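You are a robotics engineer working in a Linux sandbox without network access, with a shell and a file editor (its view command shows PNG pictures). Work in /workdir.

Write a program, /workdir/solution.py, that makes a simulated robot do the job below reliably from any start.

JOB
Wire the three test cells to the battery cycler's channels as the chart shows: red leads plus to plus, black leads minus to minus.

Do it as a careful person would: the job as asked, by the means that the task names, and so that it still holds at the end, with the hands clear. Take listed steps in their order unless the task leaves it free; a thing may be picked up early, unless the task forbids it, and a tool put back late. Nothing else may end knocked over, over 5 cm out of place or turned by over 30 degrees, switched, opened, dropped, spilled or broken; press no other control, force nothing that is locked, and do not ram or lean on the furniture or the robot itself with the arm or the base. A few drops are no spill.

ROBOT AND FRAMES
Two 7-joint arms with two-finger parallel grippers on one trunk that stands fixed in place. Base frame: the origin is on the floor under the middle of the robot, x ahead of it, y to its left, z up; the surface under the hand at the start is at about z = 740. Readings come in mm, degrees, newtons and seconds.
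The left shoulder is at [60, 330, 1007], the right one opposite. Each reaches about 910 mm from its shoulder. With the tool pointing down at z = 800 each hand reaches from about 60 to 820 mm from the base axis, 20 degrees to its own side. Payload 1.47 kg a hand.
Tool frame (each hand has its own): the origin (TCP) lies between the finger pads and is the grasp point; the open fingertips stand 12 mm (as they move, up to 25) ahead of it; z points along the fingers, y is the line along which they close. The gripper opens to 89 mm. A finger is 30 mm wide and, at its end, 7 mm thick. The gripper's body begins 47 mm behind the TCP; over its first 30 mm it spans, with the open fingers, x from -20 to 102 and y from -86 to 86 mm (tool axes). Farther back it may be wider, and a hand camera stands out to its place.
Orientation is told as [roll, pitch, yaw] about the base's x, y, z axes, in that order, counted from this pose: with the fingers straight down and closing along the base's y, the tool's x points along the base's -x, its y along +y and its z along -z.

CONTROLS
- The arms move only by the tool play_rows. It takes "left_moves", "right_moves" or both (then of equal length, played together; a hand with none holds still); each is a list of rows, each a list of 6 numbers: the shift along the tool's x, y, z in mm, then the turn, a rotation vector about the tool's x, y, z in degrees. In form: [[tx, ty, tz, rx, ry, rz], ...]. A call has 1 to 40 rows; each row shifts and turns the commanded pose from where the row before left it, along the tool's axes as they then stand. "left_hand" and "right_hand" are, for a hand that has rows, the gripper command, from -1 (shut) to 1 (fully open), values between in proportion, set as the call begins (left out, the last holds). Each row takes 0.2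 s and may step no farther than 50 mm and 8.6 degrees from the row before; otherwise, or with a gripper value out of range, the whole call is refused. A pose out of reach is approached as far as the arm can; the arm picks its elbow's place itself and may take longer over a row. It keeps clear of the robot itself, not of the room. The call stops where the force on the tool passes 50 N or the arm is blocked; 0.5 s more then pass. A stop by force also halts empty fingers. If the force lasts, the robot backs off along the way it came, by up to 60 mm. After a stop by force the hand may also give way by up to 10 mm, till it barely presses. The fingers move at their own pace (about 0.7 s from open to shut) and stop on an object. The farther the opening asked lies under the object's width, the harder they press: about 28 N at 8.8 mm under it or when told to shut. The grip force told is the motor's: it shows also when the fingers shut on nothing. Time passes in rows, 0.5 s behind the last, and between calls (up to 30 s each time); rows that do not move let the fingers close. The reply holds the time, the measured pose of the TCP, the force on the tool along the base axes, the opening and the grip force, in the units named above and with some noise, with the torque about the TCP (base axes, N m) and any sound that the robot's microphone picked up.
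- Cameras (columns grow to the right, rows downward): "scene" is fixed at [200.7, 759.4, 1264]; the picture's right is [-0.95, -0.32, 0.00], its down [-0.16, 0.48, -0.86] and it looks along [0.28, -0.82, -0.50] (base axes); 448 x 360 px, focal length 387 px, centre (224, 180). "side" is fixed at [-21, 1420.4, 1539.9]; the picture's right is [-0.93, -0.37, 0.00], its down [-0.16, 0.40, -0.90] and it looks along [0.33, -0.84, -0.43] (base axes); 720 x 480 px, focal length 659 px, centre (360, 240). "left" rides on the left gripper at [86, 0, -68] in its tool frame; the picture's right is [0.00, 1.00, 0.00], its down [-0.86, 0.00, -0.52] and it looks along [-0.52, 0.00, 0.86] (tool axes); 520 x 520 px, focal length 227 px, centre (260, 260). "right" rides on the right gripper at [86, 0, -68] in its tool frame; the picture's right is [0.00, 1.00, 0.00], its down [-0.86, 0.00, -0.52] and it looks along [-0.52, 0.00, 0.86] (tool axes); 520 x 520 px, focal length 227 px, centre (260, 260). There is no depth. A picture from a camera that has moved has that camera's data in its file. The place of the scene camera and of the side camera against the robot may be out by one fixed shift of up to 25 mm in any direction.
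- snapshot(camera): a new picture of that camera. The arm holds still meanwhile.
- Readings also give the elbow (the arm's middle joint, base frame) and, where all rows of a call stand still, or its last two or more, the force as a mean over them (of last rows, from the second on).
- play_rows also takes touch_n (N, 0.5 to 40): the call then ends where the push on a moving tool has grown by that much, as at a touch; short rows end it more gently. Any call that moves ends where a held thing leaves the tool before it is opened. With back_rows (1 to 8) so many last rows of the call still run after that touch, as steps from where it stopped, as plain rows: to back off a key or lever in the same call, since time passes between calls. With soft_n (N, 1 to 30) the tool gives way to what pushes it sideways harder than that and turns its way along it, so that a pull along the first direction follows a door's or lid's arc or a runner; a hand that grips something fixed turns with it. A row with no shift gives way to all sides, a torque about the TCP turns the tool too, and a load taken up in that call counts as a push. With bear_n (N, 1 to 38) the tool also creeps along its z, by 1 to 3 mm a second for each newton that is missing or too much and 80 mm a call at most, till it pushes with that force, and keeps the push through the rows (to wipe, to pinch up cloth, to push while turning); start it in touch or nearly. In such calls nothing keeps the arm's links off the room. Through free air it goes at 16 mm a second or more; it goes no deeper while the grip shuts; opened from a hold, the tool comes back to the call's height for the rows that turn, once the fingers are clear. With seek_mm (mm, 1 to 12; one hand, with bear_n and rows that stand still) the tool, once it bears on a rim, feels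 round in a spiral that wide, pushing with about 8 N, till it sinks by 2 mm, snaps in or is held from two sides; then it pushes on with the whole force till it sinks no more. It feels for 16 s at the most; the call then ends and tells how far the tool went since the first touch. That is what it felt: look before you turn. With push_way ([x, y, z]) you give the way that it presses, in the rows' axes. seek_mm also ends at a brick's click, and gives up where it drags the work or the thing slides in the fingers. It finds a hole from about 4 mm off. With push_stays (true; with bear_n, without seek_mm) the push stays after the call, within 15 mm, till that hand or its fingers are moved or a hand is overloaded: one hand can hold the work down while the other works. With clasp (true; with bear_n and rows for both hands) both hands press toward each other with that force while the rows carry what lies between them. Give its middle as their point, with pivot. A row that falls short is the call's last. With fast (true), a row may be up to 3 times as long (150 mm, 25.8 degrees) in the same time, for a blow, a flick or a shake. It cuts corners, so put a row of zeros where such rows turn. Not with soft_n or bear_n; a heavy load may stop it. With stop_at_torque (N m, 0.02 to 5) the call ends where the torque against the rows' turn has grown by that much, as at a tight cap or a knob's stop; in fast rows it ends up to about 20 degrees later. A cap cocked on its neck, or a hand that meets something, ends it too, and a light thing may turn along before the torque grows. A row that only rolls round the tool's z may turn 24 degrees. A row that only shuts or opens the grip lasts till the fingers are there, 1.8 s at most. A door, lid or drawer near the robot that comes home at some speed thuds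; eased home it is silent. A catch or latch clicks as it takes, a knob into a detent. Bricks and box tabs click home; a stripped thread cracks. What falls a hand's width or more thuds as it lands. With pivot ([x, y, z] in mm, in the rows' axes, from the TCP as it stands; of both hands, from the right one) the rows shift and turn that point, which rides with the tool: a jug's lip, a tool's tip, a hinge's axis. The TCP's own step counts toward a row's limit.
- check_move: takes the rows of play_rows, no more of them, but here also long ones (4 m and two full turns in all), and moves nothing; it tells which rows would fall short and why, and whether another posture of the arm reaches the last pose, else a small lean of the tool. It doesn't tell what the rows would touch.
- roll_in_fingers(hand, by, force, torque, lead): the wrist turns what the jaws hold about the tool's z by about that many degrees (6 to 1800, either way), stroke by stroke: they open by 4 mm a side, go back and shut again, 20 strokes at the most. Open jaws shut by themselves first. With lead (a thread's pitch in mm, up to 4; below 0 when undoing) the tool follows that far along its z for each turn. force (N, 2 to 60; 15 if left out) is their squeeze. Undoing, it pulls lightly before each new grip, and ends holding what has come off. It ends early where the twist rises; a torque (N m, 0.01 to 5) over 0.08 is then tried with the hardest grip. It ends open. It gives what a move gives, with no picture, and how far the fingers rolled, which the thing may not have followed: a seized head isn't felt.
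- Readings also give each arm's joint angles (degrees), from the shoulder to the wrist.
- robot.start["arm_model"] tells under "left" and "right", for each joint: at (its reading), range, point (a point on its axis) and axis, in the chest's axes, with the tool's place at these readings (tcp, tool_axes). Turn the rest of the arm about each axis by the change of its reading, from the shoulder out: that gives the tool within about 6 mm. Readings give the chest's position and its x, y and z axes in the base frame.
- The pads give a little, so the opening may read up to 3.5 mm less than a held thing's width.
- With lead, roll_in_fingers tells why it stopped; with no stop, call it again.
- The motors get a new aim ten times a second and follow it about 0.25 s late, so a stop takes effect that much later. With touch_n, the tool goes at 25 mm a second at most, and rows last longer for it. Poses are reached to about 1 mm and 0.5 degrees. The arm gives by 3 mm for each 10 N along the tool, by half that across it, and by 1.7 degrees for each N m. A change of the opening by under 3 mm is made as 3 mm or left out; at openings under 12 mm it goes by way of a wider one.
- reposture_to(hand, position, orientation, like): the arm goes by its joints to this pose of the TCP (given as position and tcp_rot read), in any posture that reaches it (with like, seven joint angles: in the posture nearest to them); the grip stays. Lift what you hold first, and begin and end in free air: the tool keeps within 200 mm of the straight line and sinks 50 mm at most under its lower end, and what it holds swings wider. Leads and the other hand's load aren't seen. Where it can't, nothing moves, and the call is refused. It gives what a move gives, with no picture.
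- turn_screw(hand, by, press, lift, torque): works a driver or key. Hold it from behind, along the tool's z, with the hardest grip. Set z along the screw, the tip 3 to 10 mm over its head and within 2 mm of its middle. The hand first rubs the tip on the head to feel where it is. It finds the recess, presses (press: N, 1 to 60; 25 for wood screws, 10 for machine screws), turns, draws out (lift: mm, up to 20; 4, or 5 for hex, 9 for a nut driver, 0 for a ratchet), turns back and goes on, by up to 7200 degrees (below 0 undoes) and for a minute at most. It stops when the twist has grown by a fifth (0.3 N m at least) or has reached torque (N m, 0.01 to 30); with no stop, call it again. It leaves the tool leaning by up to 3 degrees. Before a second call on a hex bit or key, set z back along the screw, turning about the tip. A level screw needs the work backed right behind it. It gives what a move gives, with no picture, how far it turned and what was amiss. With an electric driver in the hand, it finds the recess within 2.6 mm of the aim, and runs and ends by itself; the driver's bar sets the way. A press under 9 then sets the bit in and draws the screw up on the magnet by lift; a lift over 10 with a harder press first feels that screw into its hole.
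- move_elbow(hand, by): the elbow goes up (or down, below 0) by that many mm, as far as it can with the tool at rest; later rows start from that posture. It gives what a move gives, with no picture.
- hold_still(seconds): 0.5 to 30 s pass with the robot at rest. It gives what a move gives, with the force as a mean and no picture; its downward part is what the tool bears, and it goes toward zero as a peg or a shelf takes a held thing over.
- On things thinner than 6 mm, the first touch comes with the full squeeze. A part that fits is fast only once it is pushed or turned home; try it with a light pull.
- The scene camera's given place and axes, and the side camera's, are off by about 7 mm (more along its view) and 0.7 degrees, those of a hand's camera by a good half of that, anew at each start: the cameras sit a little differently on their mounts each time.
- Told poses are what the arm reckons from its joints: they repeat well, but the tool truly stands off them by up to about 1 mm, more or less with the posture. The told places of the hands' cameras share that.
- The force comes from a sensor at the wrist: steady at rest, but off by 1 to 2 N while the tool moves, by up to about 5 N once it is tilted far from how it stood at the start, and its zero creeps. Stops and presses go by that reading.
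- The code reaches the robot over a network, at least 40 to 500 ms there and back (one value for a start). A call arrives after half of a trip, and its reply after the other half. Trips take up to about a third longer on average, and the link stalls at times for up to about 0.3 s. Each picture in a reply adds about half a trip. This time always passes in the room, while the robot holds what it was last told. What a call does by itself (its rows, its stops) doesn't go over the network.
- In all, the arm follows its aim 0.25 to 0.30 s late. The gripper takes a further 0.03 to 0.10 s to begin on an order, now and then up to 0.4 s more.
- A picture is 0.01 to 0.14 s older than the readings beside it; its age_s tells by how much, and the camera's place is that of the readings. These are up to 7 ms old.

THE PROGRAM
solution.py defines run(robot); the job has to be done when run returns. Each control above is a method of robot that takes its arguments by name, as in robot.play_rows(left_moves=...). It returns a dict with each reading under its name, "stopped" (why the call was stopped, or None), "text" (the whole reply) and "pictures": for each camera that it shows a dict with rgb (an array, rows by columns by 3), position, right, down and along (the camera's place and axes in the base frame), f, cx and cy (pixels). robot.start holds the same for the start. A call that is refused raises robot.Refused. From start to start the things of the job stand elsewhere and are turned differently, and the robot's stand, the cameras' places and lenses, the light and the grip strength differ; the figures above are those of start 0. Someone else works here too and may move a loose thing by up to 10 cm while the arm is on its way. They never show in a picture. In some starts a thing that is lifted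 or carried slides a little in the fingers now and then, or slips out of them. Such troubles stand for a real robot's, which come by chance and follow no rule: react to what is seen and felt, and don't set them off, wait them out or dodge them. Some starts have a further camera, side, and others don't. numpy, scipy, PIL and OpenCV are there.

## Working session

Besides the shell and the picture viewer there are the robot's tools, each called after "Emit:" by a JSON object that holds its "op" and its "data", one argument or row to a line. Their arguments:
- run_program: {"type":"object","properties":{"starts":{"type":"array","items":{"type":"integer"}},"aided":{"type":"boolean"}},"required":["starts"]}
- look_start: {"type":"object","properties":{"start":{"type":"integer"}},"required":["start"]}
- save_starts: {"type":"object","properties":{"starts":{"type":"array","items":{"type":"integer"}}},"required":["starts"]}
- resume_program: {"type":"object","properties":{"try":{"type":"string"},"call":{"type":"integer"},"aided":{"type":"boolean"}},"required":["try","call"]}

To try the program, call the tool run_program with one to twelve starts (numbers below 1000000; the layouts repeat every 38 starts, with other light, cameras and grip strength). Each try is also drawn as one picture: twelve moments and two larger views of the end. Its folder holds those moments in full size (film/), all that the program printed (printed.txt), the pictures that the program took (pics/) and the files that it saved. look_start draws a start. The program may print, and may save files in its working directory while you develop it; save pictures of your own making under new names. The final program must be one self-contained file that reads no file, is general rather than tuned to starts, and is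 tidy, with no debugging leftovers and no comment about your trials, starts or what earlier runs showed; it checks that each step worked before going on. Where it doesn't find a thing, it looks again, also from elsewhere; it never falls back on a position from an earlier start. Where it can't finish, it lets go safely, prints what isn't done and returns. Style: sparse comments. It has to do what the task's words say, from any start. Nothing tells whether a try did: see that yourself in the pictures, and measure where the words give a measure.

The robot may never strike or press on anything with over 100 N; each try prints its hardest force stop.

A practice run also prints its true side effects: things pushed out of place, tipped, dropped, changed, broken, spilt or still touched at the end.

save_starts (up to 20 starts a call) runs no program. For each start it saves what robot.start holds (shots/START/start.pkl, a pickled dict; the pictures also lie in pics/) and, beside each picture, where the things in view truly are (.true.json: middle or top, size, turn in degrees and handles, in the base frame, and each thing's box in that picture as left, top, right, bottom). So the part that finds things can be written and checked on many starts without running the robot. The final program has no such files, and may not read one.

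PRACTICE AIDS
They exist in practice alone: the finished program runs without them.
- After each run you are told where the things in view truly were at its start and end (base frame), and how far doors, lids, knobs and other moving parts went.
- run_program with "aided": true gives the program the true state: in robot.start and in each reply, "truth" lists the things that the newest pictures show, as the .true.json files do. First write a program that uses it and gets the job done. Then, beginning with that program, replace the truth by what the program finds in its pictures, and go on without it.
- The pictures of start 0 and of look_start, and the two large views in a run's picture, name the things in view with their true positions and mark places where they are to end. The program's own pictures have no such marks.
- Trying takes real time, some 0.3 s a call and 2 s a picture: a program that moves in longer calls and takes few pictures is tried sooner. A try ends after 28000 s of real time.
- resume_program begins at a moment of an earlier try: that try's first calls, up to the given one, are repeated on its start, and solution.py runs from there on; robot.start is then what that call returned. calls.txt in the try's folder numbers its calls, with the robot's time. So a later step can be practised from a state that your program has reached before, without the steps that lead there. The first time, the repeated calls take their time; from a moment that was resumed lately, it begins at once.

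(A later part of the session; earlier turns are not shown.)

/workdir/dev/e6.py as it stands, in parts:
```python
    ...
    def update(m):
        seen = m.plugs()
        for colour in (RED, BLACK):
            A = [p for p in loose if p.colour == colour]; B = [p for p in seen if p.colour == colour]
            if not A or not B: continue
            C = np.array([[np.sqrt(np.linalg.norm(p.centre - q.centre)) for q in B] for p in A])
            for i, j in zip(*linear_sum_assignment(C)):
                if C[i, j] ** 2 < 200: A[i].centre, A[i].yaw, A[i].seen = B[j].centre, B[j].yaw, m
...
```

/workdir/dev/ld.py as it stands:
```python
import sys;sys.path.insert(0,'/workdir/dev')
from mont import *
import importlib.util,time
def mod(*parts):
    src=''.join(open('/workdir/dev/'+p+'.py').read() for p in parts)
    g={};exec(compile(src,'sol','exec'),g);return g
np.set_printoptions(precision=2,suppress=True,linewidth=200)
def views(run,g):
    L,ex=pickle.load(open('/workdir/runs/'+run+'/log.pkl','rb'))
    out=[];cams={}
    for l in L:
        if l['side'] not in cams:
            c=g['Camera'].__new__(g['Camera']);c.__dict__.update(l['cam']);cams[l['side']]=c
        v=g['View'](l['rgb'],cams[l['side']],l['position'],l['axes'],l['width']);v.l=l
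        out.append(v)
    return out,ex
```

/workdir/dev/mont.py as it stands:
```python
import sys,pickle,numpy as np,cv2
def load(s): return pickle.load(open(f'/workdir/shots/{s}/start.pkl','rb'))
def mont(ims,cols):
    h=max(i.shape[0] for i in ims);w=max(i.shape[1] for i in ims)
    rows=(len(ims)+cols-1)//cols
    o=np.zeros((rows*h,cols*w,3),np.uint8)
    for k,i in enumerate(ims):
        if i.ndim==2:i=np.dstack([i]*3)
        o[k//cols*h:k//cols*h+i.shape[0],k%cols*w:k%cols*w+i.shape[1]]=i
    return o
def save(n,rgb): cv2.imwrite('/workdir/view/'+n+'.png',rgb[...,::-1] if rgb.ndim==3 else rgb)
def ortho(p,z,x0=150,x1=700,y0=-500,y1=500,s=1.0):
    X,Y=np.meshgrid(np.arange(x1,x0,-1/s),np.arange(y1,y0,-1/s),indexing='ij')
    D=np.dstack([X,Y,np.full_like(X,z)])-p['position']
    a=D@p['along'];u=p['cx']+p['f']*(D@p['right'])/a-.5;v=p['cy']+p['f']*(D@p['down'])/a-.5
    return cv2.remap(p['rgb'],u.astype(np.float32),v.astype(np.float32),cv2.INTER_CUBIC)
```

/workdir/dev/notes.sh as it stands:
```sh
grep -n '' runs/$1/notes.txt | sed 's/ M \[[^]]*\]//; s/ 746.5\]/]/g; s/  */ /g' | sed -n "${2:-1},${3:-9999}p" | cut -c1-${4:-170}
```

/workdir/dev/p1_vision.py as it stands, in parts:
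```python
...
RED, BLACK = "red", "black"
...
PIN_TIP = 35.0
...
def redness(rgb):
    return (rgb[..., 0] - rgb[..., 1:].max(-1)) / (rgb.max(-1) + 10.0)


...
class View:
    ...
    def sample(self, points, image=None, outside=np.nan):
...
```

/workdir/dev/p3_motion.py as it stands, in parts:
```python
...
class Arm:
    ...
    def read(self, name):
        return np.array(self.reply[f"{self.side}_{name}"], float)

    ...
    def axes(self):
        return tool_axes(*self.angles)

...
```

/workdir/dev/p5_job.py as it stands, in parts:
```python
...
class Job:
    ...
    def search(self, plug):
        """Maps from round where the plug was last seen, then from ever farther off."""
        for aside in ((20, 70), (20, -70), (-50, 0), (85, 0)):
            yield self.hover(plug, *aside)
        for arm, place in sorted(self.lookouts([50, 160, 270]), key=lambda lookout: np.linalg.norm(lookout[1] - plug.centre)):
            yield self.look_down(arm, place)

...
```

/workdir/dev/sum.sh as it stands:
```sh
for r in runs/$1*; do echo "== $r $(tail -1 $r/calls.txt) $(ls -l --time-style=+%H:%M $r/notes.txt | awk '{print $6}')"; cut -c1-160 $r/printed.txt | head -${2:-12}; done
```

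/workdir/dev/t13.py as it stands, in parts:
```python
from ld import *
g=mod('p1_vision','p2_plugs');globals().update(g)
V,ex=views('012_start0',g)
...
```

View /workdir/view/b.png

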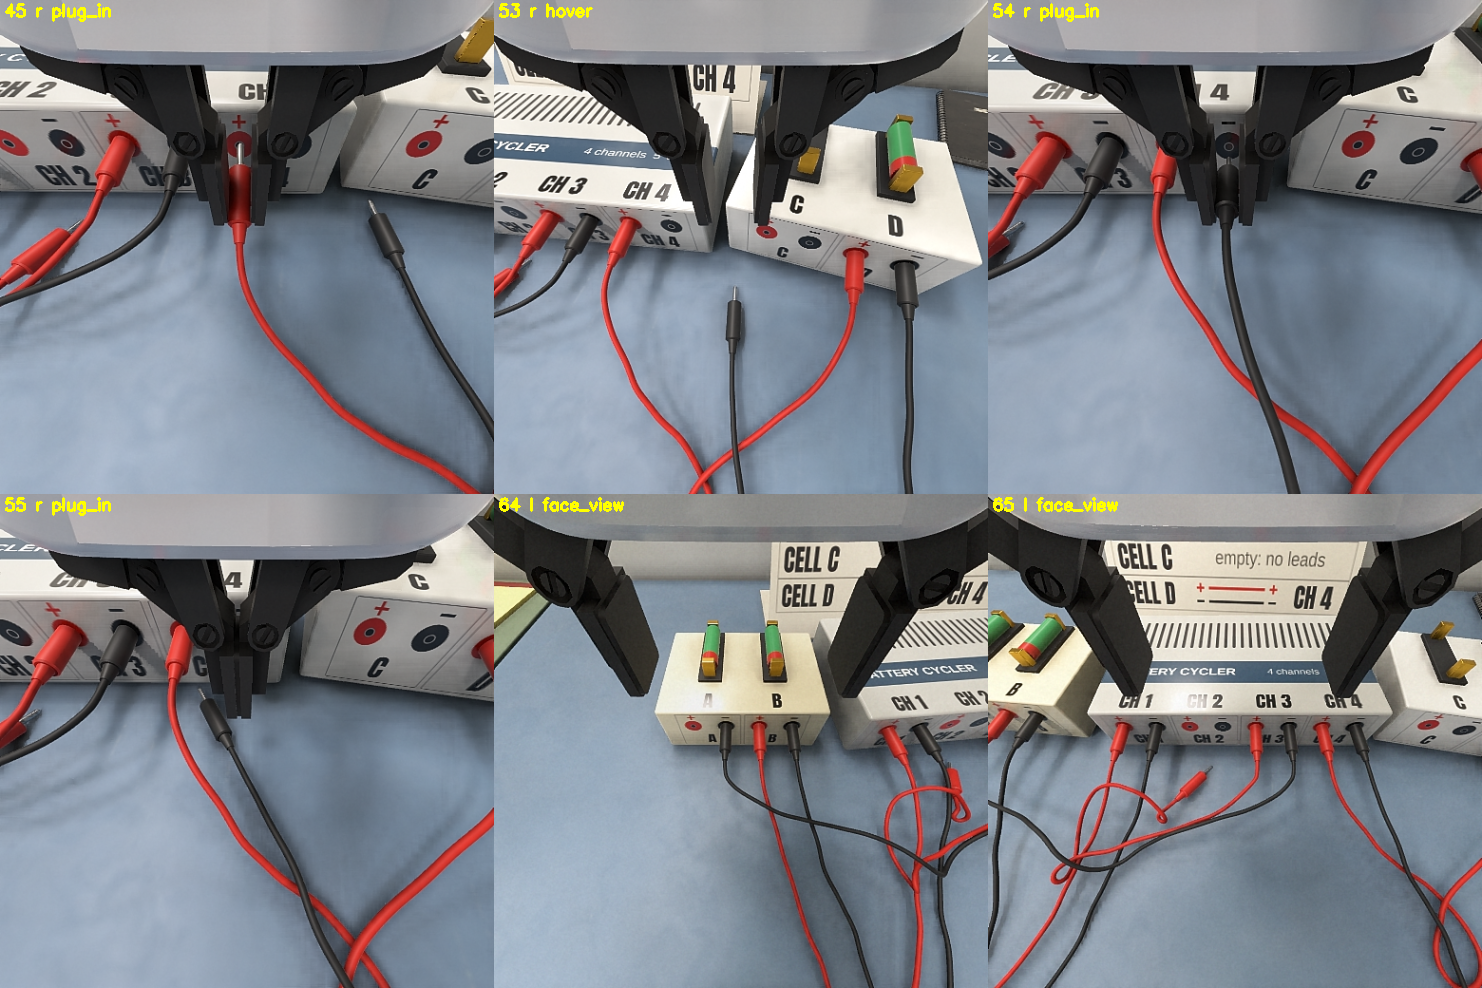

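View /workdir/view/a.png

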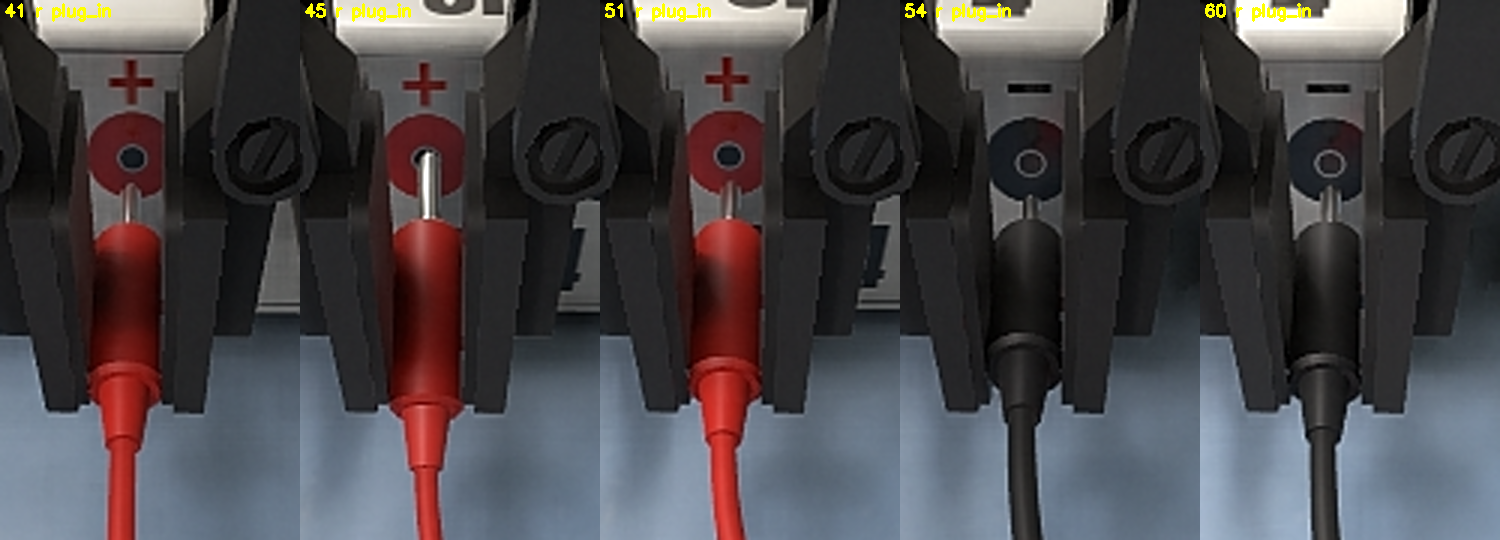

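```bash
cd /workdir; cat > dev/t14.py <<'E'
from ld import *
import re,glob
g=mod('p1_vision','p2_plugs');globals().update(g)
def edges(view, colour, tip):
    """ahead positions of flange rear and barrel front"""
    def profile(ahead, sides):
        points = tip + np.stack(np.broadcast_arrays(PIN_TIP - ahead[:, None], np.array(sides), 0.0), -1)
        rgb = view.sample(view.position + points @ view.axes.T)
        return (redness(rgb) if colour == RED else -np.log(rgb[..., 1] + 8)).mean(1)
    out=[]
    for ahead, sides, sign in ((np.arange(-40, -5, 0.5), (-5.4, 5.4), 1), (np.arange(10, 36, 0.5), (-4, -3, 3, 4), -1)):
        slope = sign * ndimage.gaussian_filter1d(profile(ahead, sides), 2.0, order=1)
        out+=[ahead[slope.argmax()],slope.max()*10]
    return out
ims=[]
for run in sorted(glob.glob('/workdir/runs/'+sys.argv[1]+'*')):
    V,ex=views(run.split('/')[-1],g)
    N=open(run+'/notes.txt').read().split('\n')
    colour=None
    for k,l in enumerate(N):
        if l.startswith('====='): colour=l.split()[1]
        m=re.match(r'\[pic (\d+) \w+ plug_in',l)
        if m and not N[k+1].startswith('TROUBLE a plug didn'):
            v=V[int(m[1])]
            t=re.search(r'tip \[(.*)\]',N[k+1]);tip=np.array(t[1].split(),float) if t else np.array([-39,0,19.7])
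            e=edges(v,colour,tip)
            print(run[-6:],m[1],colour,np.array(e),N[k+2][:8])
            a,s=np.meshgrid(np.arange(50,-45,-0.4),np.arange(-9,9,0.4),indexing='ij')
            im=v.sample(v.position+(tip+np.stack([PIN_TIP-a,s,0*a],-1))@v.axes.T)
            im=np.ascontiguousarray((255*(im/255)**0.7).clip(0,255).astype(np.uint8))
            for x in (e[0],e[2]): cv2.line(im,(0,int((50-x)/0.4)),(8,int((50-x)/0.4)),(0,255,0))
            cv2.putText(im,run[-1]+':'+m[1],(0,232),0,.4,(255,255,0));ims.append(im)
save('a',mont(ims,27))
E
cd dev; python3 t14.py 014 | awk '{printf "%s%s", $0, (NR%2?"   |  ":"\n")}'
```

```text
start0 23 black [-19.5    2.65  22.5    1.03] in 7.5 1   |  start0 25 red [-20.     1.22  23.5    0.75] in 7.0 1
start0 27 black [-19.5    2.36  22.5    0.86] in 6.7 1   |  start0 29 black [-19.5    2.11  22.5    0.63] in 7.2 2
start0 31 red [-20.     1.23  23.5    0.73] in 6.8 2   |  start0 33 red [-20.     1.24  23.     0.62] in 7.3 2
start0 35 red [-20.     1.23  23.     0.64] in 7.5 3   |  start0 42 black [-19.     1.97  23.5    0.72] in 6.6 4
start0 44 red [-20.     1.25  23.5    0.75] in 7.6 5   |  start0 46 black [-19.5    2.24  23.     0.88] in 7.3 5
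start0 48 red [-20.5    1.34  22.     0.78] in 7.8 5   |  start0 50 black [-21.5    2.05  21.     1.38] in 7.8 5
start1 23 black [-20.     2.88  21.5    0.96] in 7.3 1   |  start1 25 red [-20.     1.24  23.5    0.72] in 7.3 1
start1 27 red [-20.     1.34  22.5    0.94] in 7.3 1   |  start1 30 black [-19.     2.64  23.5    0.68] in 6.5 2
start1 32 red [-20.     1.25  23.     0.72] in 7.8 2   |  start1 34 black [-20.     2.44  22.5    0.68] in 6.8 2
start1 37 red [-20.     1.33  23.5    0.72] in 6.8 3   |  start1 47 black [-19.     2.43  23.     0.94] in 7.2 4
start1 49 red [-20.     1.38  22.5    0.94] in 7.2 4   |  start1 51 black [-19.     2.25  23.     0.65] in 7.0 5
start1 53 black [-20.5    2.5   22.     1.47] in 7.4 5   |  start1 55 red [-19.5    1.36  22.5    0.92] in 7.6 5
start2 23 black [-19.5    2.2   22.5    0.78] in 6.6 1   |  start2 26 red [-20.     1.2   23.5    0.72] in 7.2 1
start2 28 black [-19.     2.01  22.5    0.64] in 8.4 1   |  start2 30 red [-20.     1.13  23.5    0.74] in 9.0 2
start2 32 black [-20.     1.99  22.     0.96] in 7.7 2   |  start2 34 red [-20.     1.11  22.5    0.58] in 8.3 2
start2 60 red [-20.     1.16  22.5    0.58] in 7.7 7   |  start2 64 black [-19.     1.74  23.5    0.79] in 6.6 8
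start2 66 red [-18.5    1.12  25.5    0.74] in 7.5 8   |  start2 68 black [-19.5    2.48  21.5    0.92] in 7.0 9
start2 70 black [-19.5    2.43  21.5    1.56] in 7.1 9   |  start2 72 red [-20.     1.28  22.     0.84] in 7.5 9
start3 23 black [-19.5    2.89  21.5    1.37] in 7.8 1   |  start3 25 red [-20.5    1.37  22.     1.01] in 7.8 1
start3 27 black [-19.5    2.64  22.     0.96] in 7.6 1   |  start3 29 black [-20.     2.78  21.5    1.21] in 7.2 1
start3 31 red [-19.     1.1   24.5    0.86] in 6.9 2   |  start3 33 red [-20.5    1.29  21.5    0.84] in 8.0 2
start3 38 black [-20.     2.77  21.5    1.47] in 7.1 4   |  start3 41 red [-20.     1.34  21.5    0.9 ] in 7.5 4
start3 43 black [-19.     3.21  22.5    1.16] in 7.5 5   |  start3 45 red [-22.     1.12  23.5    0.88] [pic 47 
start3 51 red [-20.     1.25  22.     0.94] in 7.0 6   |  start3 54 black [-16.     2.43  23.     1.36] in 2.6 6
start3 60 black [-18.     2.65  23.     1.31] in 7.0 7   |  start4 23 black [-19.     2.11  21.5    1.11] in 7.4 1
start4 26 black [-18.5    2.    22.     0.64] in 7.2 1   |  start4 28 red [-18.5    1.3   24.     0.74] in 7.3 1
start4 30 red [-19.5    1.19  21.5    0.66] in 7.3 2   |  start4 32 red [-19.     1.26  22.5    0.69] in 6.5 2
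start4 34 black [-19.     2.13  23.     0.84] in 6.6 2   |  start4 36 black [-19.5    2.04  23.     1.19] in 7.5 3
start4 45 red [-19.5    1.31  23.5    0.82] in 7.3 4   |  start4 51 red [-19.5    1.32  23.5    0.81] in 8.0 5
start4 53 black [-18.5    2.11  23.5    0.74] in 7.0 5   |  start4 55 red [-19.5    1.26  23.     0.75] in 7.2 5
start4 67 black [-19.     2.07  21.5    0.98] in 6.8 7   |  start5 23 black [-19.     2.42  22.5    0.85] in 6.8 1
start5 25 red [-19.5    1.45  23.5    0.95] in 7.2 1   |  start5 27 black [-18.5    2.75  23.5    0.71] in 7.6 1
start5 29 black [-19.5    2.53  22.5    1.54] in 7.8 2   |  start5 31 red [-17.5    1.19  25.     0.88] in 8.3 2
start5 33 red [-19.5    1.24  22.     0.83] in 6.9 2   |  start5 35 red [-19.     1.41  23.     0.85] in 7.3 2
start5 37 black [-19.     2.59  23.     1.43] in 7.4 3   |  start5 39 red [-19.5    1.45  23.     0.98] in 7.0 3
start5 41 red [-20.     1.4   22.     0.91] in 7.2 4   |  start5 43 black [-18.5    2.46  23.     0.88] in 7.2 4
start5 45 black [-20.5    1.94  20.5    1.63] in 7.8 4   |  
```

View /workdir/view/a.png

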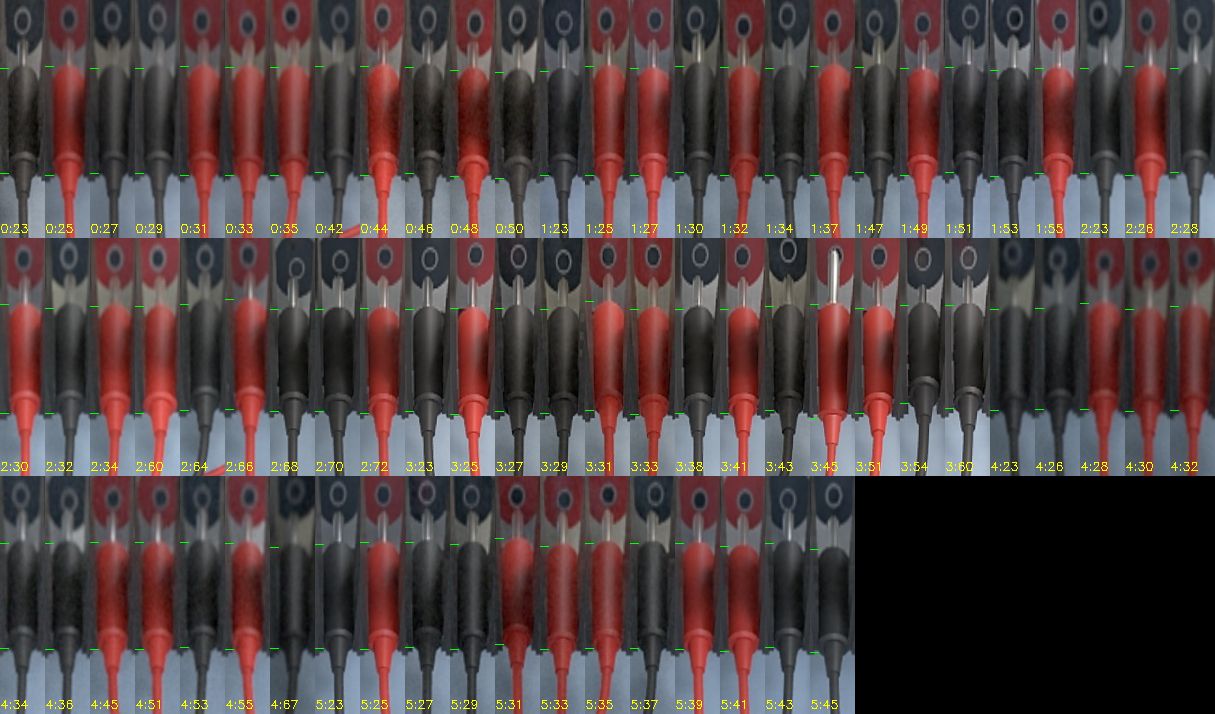

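```bash
cd /workdir; sh dev/notes.sh 014_start2 23 260 150 | grep -v ':home\|:down\|bore\|:in \|plug_in\|:grip\|:held' | sed -n 18,125p; cat dev/maps.py; python3 dev/maps.py 014_start2 6 34
```

```text
60:at red [507. 382.8] 28.5 100.0 blocked 0.0 0.0
67:===== black [533.3 312.2] -> cell B - 232.1
68:[pic 31 left hover t=235]
69:at black [533.6 312. ] 15.3 99.2 blocked 0.0 0.0
76:===== red [483.9 430.8] -> cell B + 259.1
77:[pic 33 left hover t=262]
78:at red [482.9 429.8] 44.1 99.9 blocked 0.0 0.0
85:===== red [525.3 157.2] -> cell A + 288.3
86:[pic 35 left hover t=292]
87:at red [525.2 157.2] 60.5 99.3 blocked 0.0 0.0
88:SHIFT red [525.2 157.2] 60.5 hold [523.2 153.8] 20.5 45.2 True 0.0 goal [499. 139.8] -8.5 13.0
91:drawn 306.3 l [499.3, 140.2, 769.5] [-0.3, 0.0, 12.0] F [0.6, 0.1, 0.0] w 12.9 27.6
92:[pic 36 left hover t=312]
93:moved red [502.9 140.6] [507.8 160.5] 67.0 99.8
94:at red [507.8 160.5] 67.0 99.8 blocked 0.0 0.0
95:SHIFT red [507.8 160.5] 67.0 hold [432.5 43.1] -0.0 39.2 False 570.0 goal [361. 65.9] 0.0 39.6
97:[pic 37 left hover t=338]
98:at red [507.9 161.1] 66.4 97.9 blocked 0.0 0.0
99:SHIFT red [507.9 161.1] 66.4 hold [455.6 62.8] 5.4 39.2 False 308.4 goal [400.6 60.9] 0.0 51.1
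101:[pic 38 left hover t=363]
102:at red [508.5 161.1] 67.1 97.2 blocked 0.0 0.0
103:SHIFT red [508.5 161.1] 67.1 hold [449.5 55.9] 0.1 39.2 False 320.1 goal [396.2 69.4] 0.0 53.3
105:[pic 39 left hover t=389]
106:at red [509.9 161.8] 68.5 98.4 blocked 0.0 0.0
107:SHIFT red [509.9 161.8] 68.5 hold [459.2 62.8] 4.5 39.2 False 360.1 goal [404.3 60. ] 0.0 64.2
109:[pic 40 left hover t=418]
110:at red [510.2 162. ] 68.8 97.8 blocked 0.0 0.0
111:SHIFT red [510.2 162. ] 68.8 hold [452.9 56. ] -1.2 39.2 False 395.6 goal [399.4 68.8] 0.0 53.0
113:[pic 41 left hover t=445]
114:at red [510.2 161.7] 69.6 98.5 blocked 0.0 0.0
115:SHIFT red [510.2 161.7] 69.6 hold [460.3 62.4] 2.6 39.2 False 468.0 goal [405.4 59.2] 0.0 72.3
117:TROUBLE a red plug couldn't be got clear of the cords
118:===== red [510.2 161.7] -> cell A + 472.2
119:[pic 42 left hover t=475]
120:at red [510.4 162.1] 69.9 98.5 blocked 0.0 0.0
121:SHIFT red [510.4 162.1] 69.9 hold [461.4 62.2] 5.9 39.2 False 469.4 goal [406.5 58.5] 0.0 67.4
123:[pic 43 left hover t=503]
124:at red [510.8 162.4] 69.0 96.4 blocked 0.0 0.0
125:SHIFT red [510.8 162.4] 69.0 hold [447. 49.3] 2.0 39.2 False 398.0 goal [393.8 63. ] 0.0 74.9
127:[pic 44 left hover t=530]
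128:at red [510.8 161.9] 69.8 96.8 blocked 0.0 0.0
129:SHIFT red [510.8 161.9] 69.8 hold [438.9 42.7] -0.2 39.2 False 440.7 goal [386.1 57.9] 0.0 117.2
131:[pic 45 left hover t=558]
132:at red [510.9 161.8] 70.2 96.8 blocked 0.0 0.0
133:SHIFT red [510.9 161.8] 70.2 hold [438.8 42.7] 0.2 39.2 False 484.5 goal [386. 58.1] 0.0 113.4
135:[pic 46 left hover t=586]
136:at red [511.3 162. ] 70.2 95.5 blocked 0.0 0.0
137:SHIFT red [511.3 162. ] 70.2 hold [446.6 49.4] 3.2 39.2 False 481.0 goal [393.5 63.5] 0.0 58.3
139:[pic 47 left hover t=614]
140:at red [511.1 161.6] 70.2 95.7 blocked 0.0 0.0
141:SHIFT red [511.1 161.6] 70.2 hold [453.9 55.8] -2.8 39.2 False 477.9 goal [400.4 68.5] 0.0 57.3
143:[pic 48 left hover t=642]
144:at red [511.3 162. ] 70.1 98.7 blocked 0.0 0.0
145:SHIFT red [511.3 162. ] 70.1 hold [468.8 69.8] 9.1 39.2 False 365.7 goal [414. 64.7] 0.0 82.4
148:drawn 665.4 l [467.0, 69.1, 768.9] [-0.1, -0.4, 9.0] F [3.2, -0.5, 0.4] w 3.5 27.5 stopped in row 1 (left hand): the force on the tool changed by 
149:TROUBLE a red plug couldn't be got clear of the cords
150:===== red [510.4 161.1] -> cell A + 670.8
151:[pic 49 left hover t=673]
152:[pic 50 left hover t=676]
153:[pic 51 left hover t=679]
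154:[pic 52 left hover t=681]
155:[pic 53 left hover t=684]
156:[pic 54 left search t=687]
157:[pic 55 left search t=690]
158:[pic 56 right search t=699]
159:moved red [510.4 161.1] [576.5 80. ] 20.5 92.3
160:moved black [549.4 -1. ] [572. -11.7] -10.3 98.2
161:[pic 57 right hover t=702]
162:at red [573.1 78. ] 19.2 72.1 blocked 807.5 520.0
163:SHIFT red [573.1 78. ] 19.2 hold [488.6 42.1] 19.2 14.0 False 43.7 goal [396.6 3.1] 0.0 207.3
166:drawn 716.3 r [396.3, 3.1, 767.7] [0.1, 0.0, 19.0] F [1.1, 0.3, -0.8] w 2.7 28.0
167:[pic 58 left hover t=728]
168:moved red [481. 38.9] [506.6 28.9] 39.3 92.5
169:moved black [571.5 -11.7] [526.6 -33.2] -0.5 68.0
170:at red [506.6 28.9] 39.3 92.5 blocked 0.0 79.4
171:SHIFT red [506.6 28.9] 39.3 hold [495.7 20. ] -0.7 45.2 True 11.0 goal [442.6 34.3] 0.0 30.0
174:drawn 742.1 l [442.2, 34.1, 769.3] [0.0, 0.2, -0.5] F [0.5, -0.7, -0.3] w 12.9 27.8
175:[pic 59 left hover t=748]
176:moved red [456.6 34.1] [476.3 18.1] -1.5 99.7
177:moved black [526.6 -33.2] [452.4 -28.6] -41.0 93.6
178:at red [476.3 18.1] -1.5 99.7 blocked 0.0 0.0
186:===== black [452.4 -28.6] -> cell A - 789.4
187:[pic 61 left hover t=794]
188:at black [450.3 -31.1] -38.0 89.4 blocked 186.8 131.7
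189:SHIFT black [450.3 -31.1] -38.0 hold [418.1 -4.2] -44.0 14.0 False 0.0 goal [374.8 57.1] 0.0 46.6
192:drawn 806.7 l [374.3, 56.8, 768.4] [0.0, 0.0, -44.1] F [0.5, -0.6, -0.3] w 2.7 25.3
193:[pic 62 left hover t=813]
194:at black [404.8 11. ] -59.8 99.6 blocked 0.0 62.6
195:SHIFT black [404.8 11. ] -59.8 hold [402.8 14.5] -59.8 20.0 True 0.0 goal [427. 28.5] 47.8 13.0
198:drawn 824.8 l [427.3, 28.7, 769.2] [0.1, 0.0, -12.4] F [0.2, -0.7, -0.4] w 12.9 27.9
199:[pic 63 left hover t=831]
200:moved black [431. 27.7] [436.5 7.9] -42.9 99.5
201:at black [436.5 7.9] -42.9 99.5 blocked 0.0 0.0
208:===== red [560.1 -46.2] -> CH 4 + 871.0
209:[pic 65 left hover t=876]
210:at red [558.5 -49.2] 0.7 99.9 blocked 0.0 0.0
217:===== black [ 476.9 -145.5 ] -> CH 4 - 901.4
218:[pic 67 right hover t=910]
219:at black [ 478.1 -146. ] 11.2 91.8 blocked 0.0 0.0
226:===== black [ 486.4 -196.6 ] -> cell D - 937.9
227:[pic 69 right hover t=942]
228:at black [ 498.6 -203.8 ] -32.0 98.4 blocked 0.0 0.0
235:===== red [550.1 -98.4] -> cell D + 968.3
236:[pic 71 right hover t=971]
237:at red [549.9 -98.4] -10.8 99.6 blocked 0.0 0.0
245:[pic 73 right face_view t=1001]
246:[pic 74 right face_view t=1005]
247:[pic 75 left face_view t=1012]
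import sys;sys.path.insert(0,'/workdir/dev')
from mont import *
S=pickle.load(open('/workdir/runs/'+sys.argv[1]+'/scenes.pkl','rb'))
if len(sys.argv)>2: S=S[int(sys.argv[2]):int(sys.argv[3])]
save('m',mont(S,7))
```

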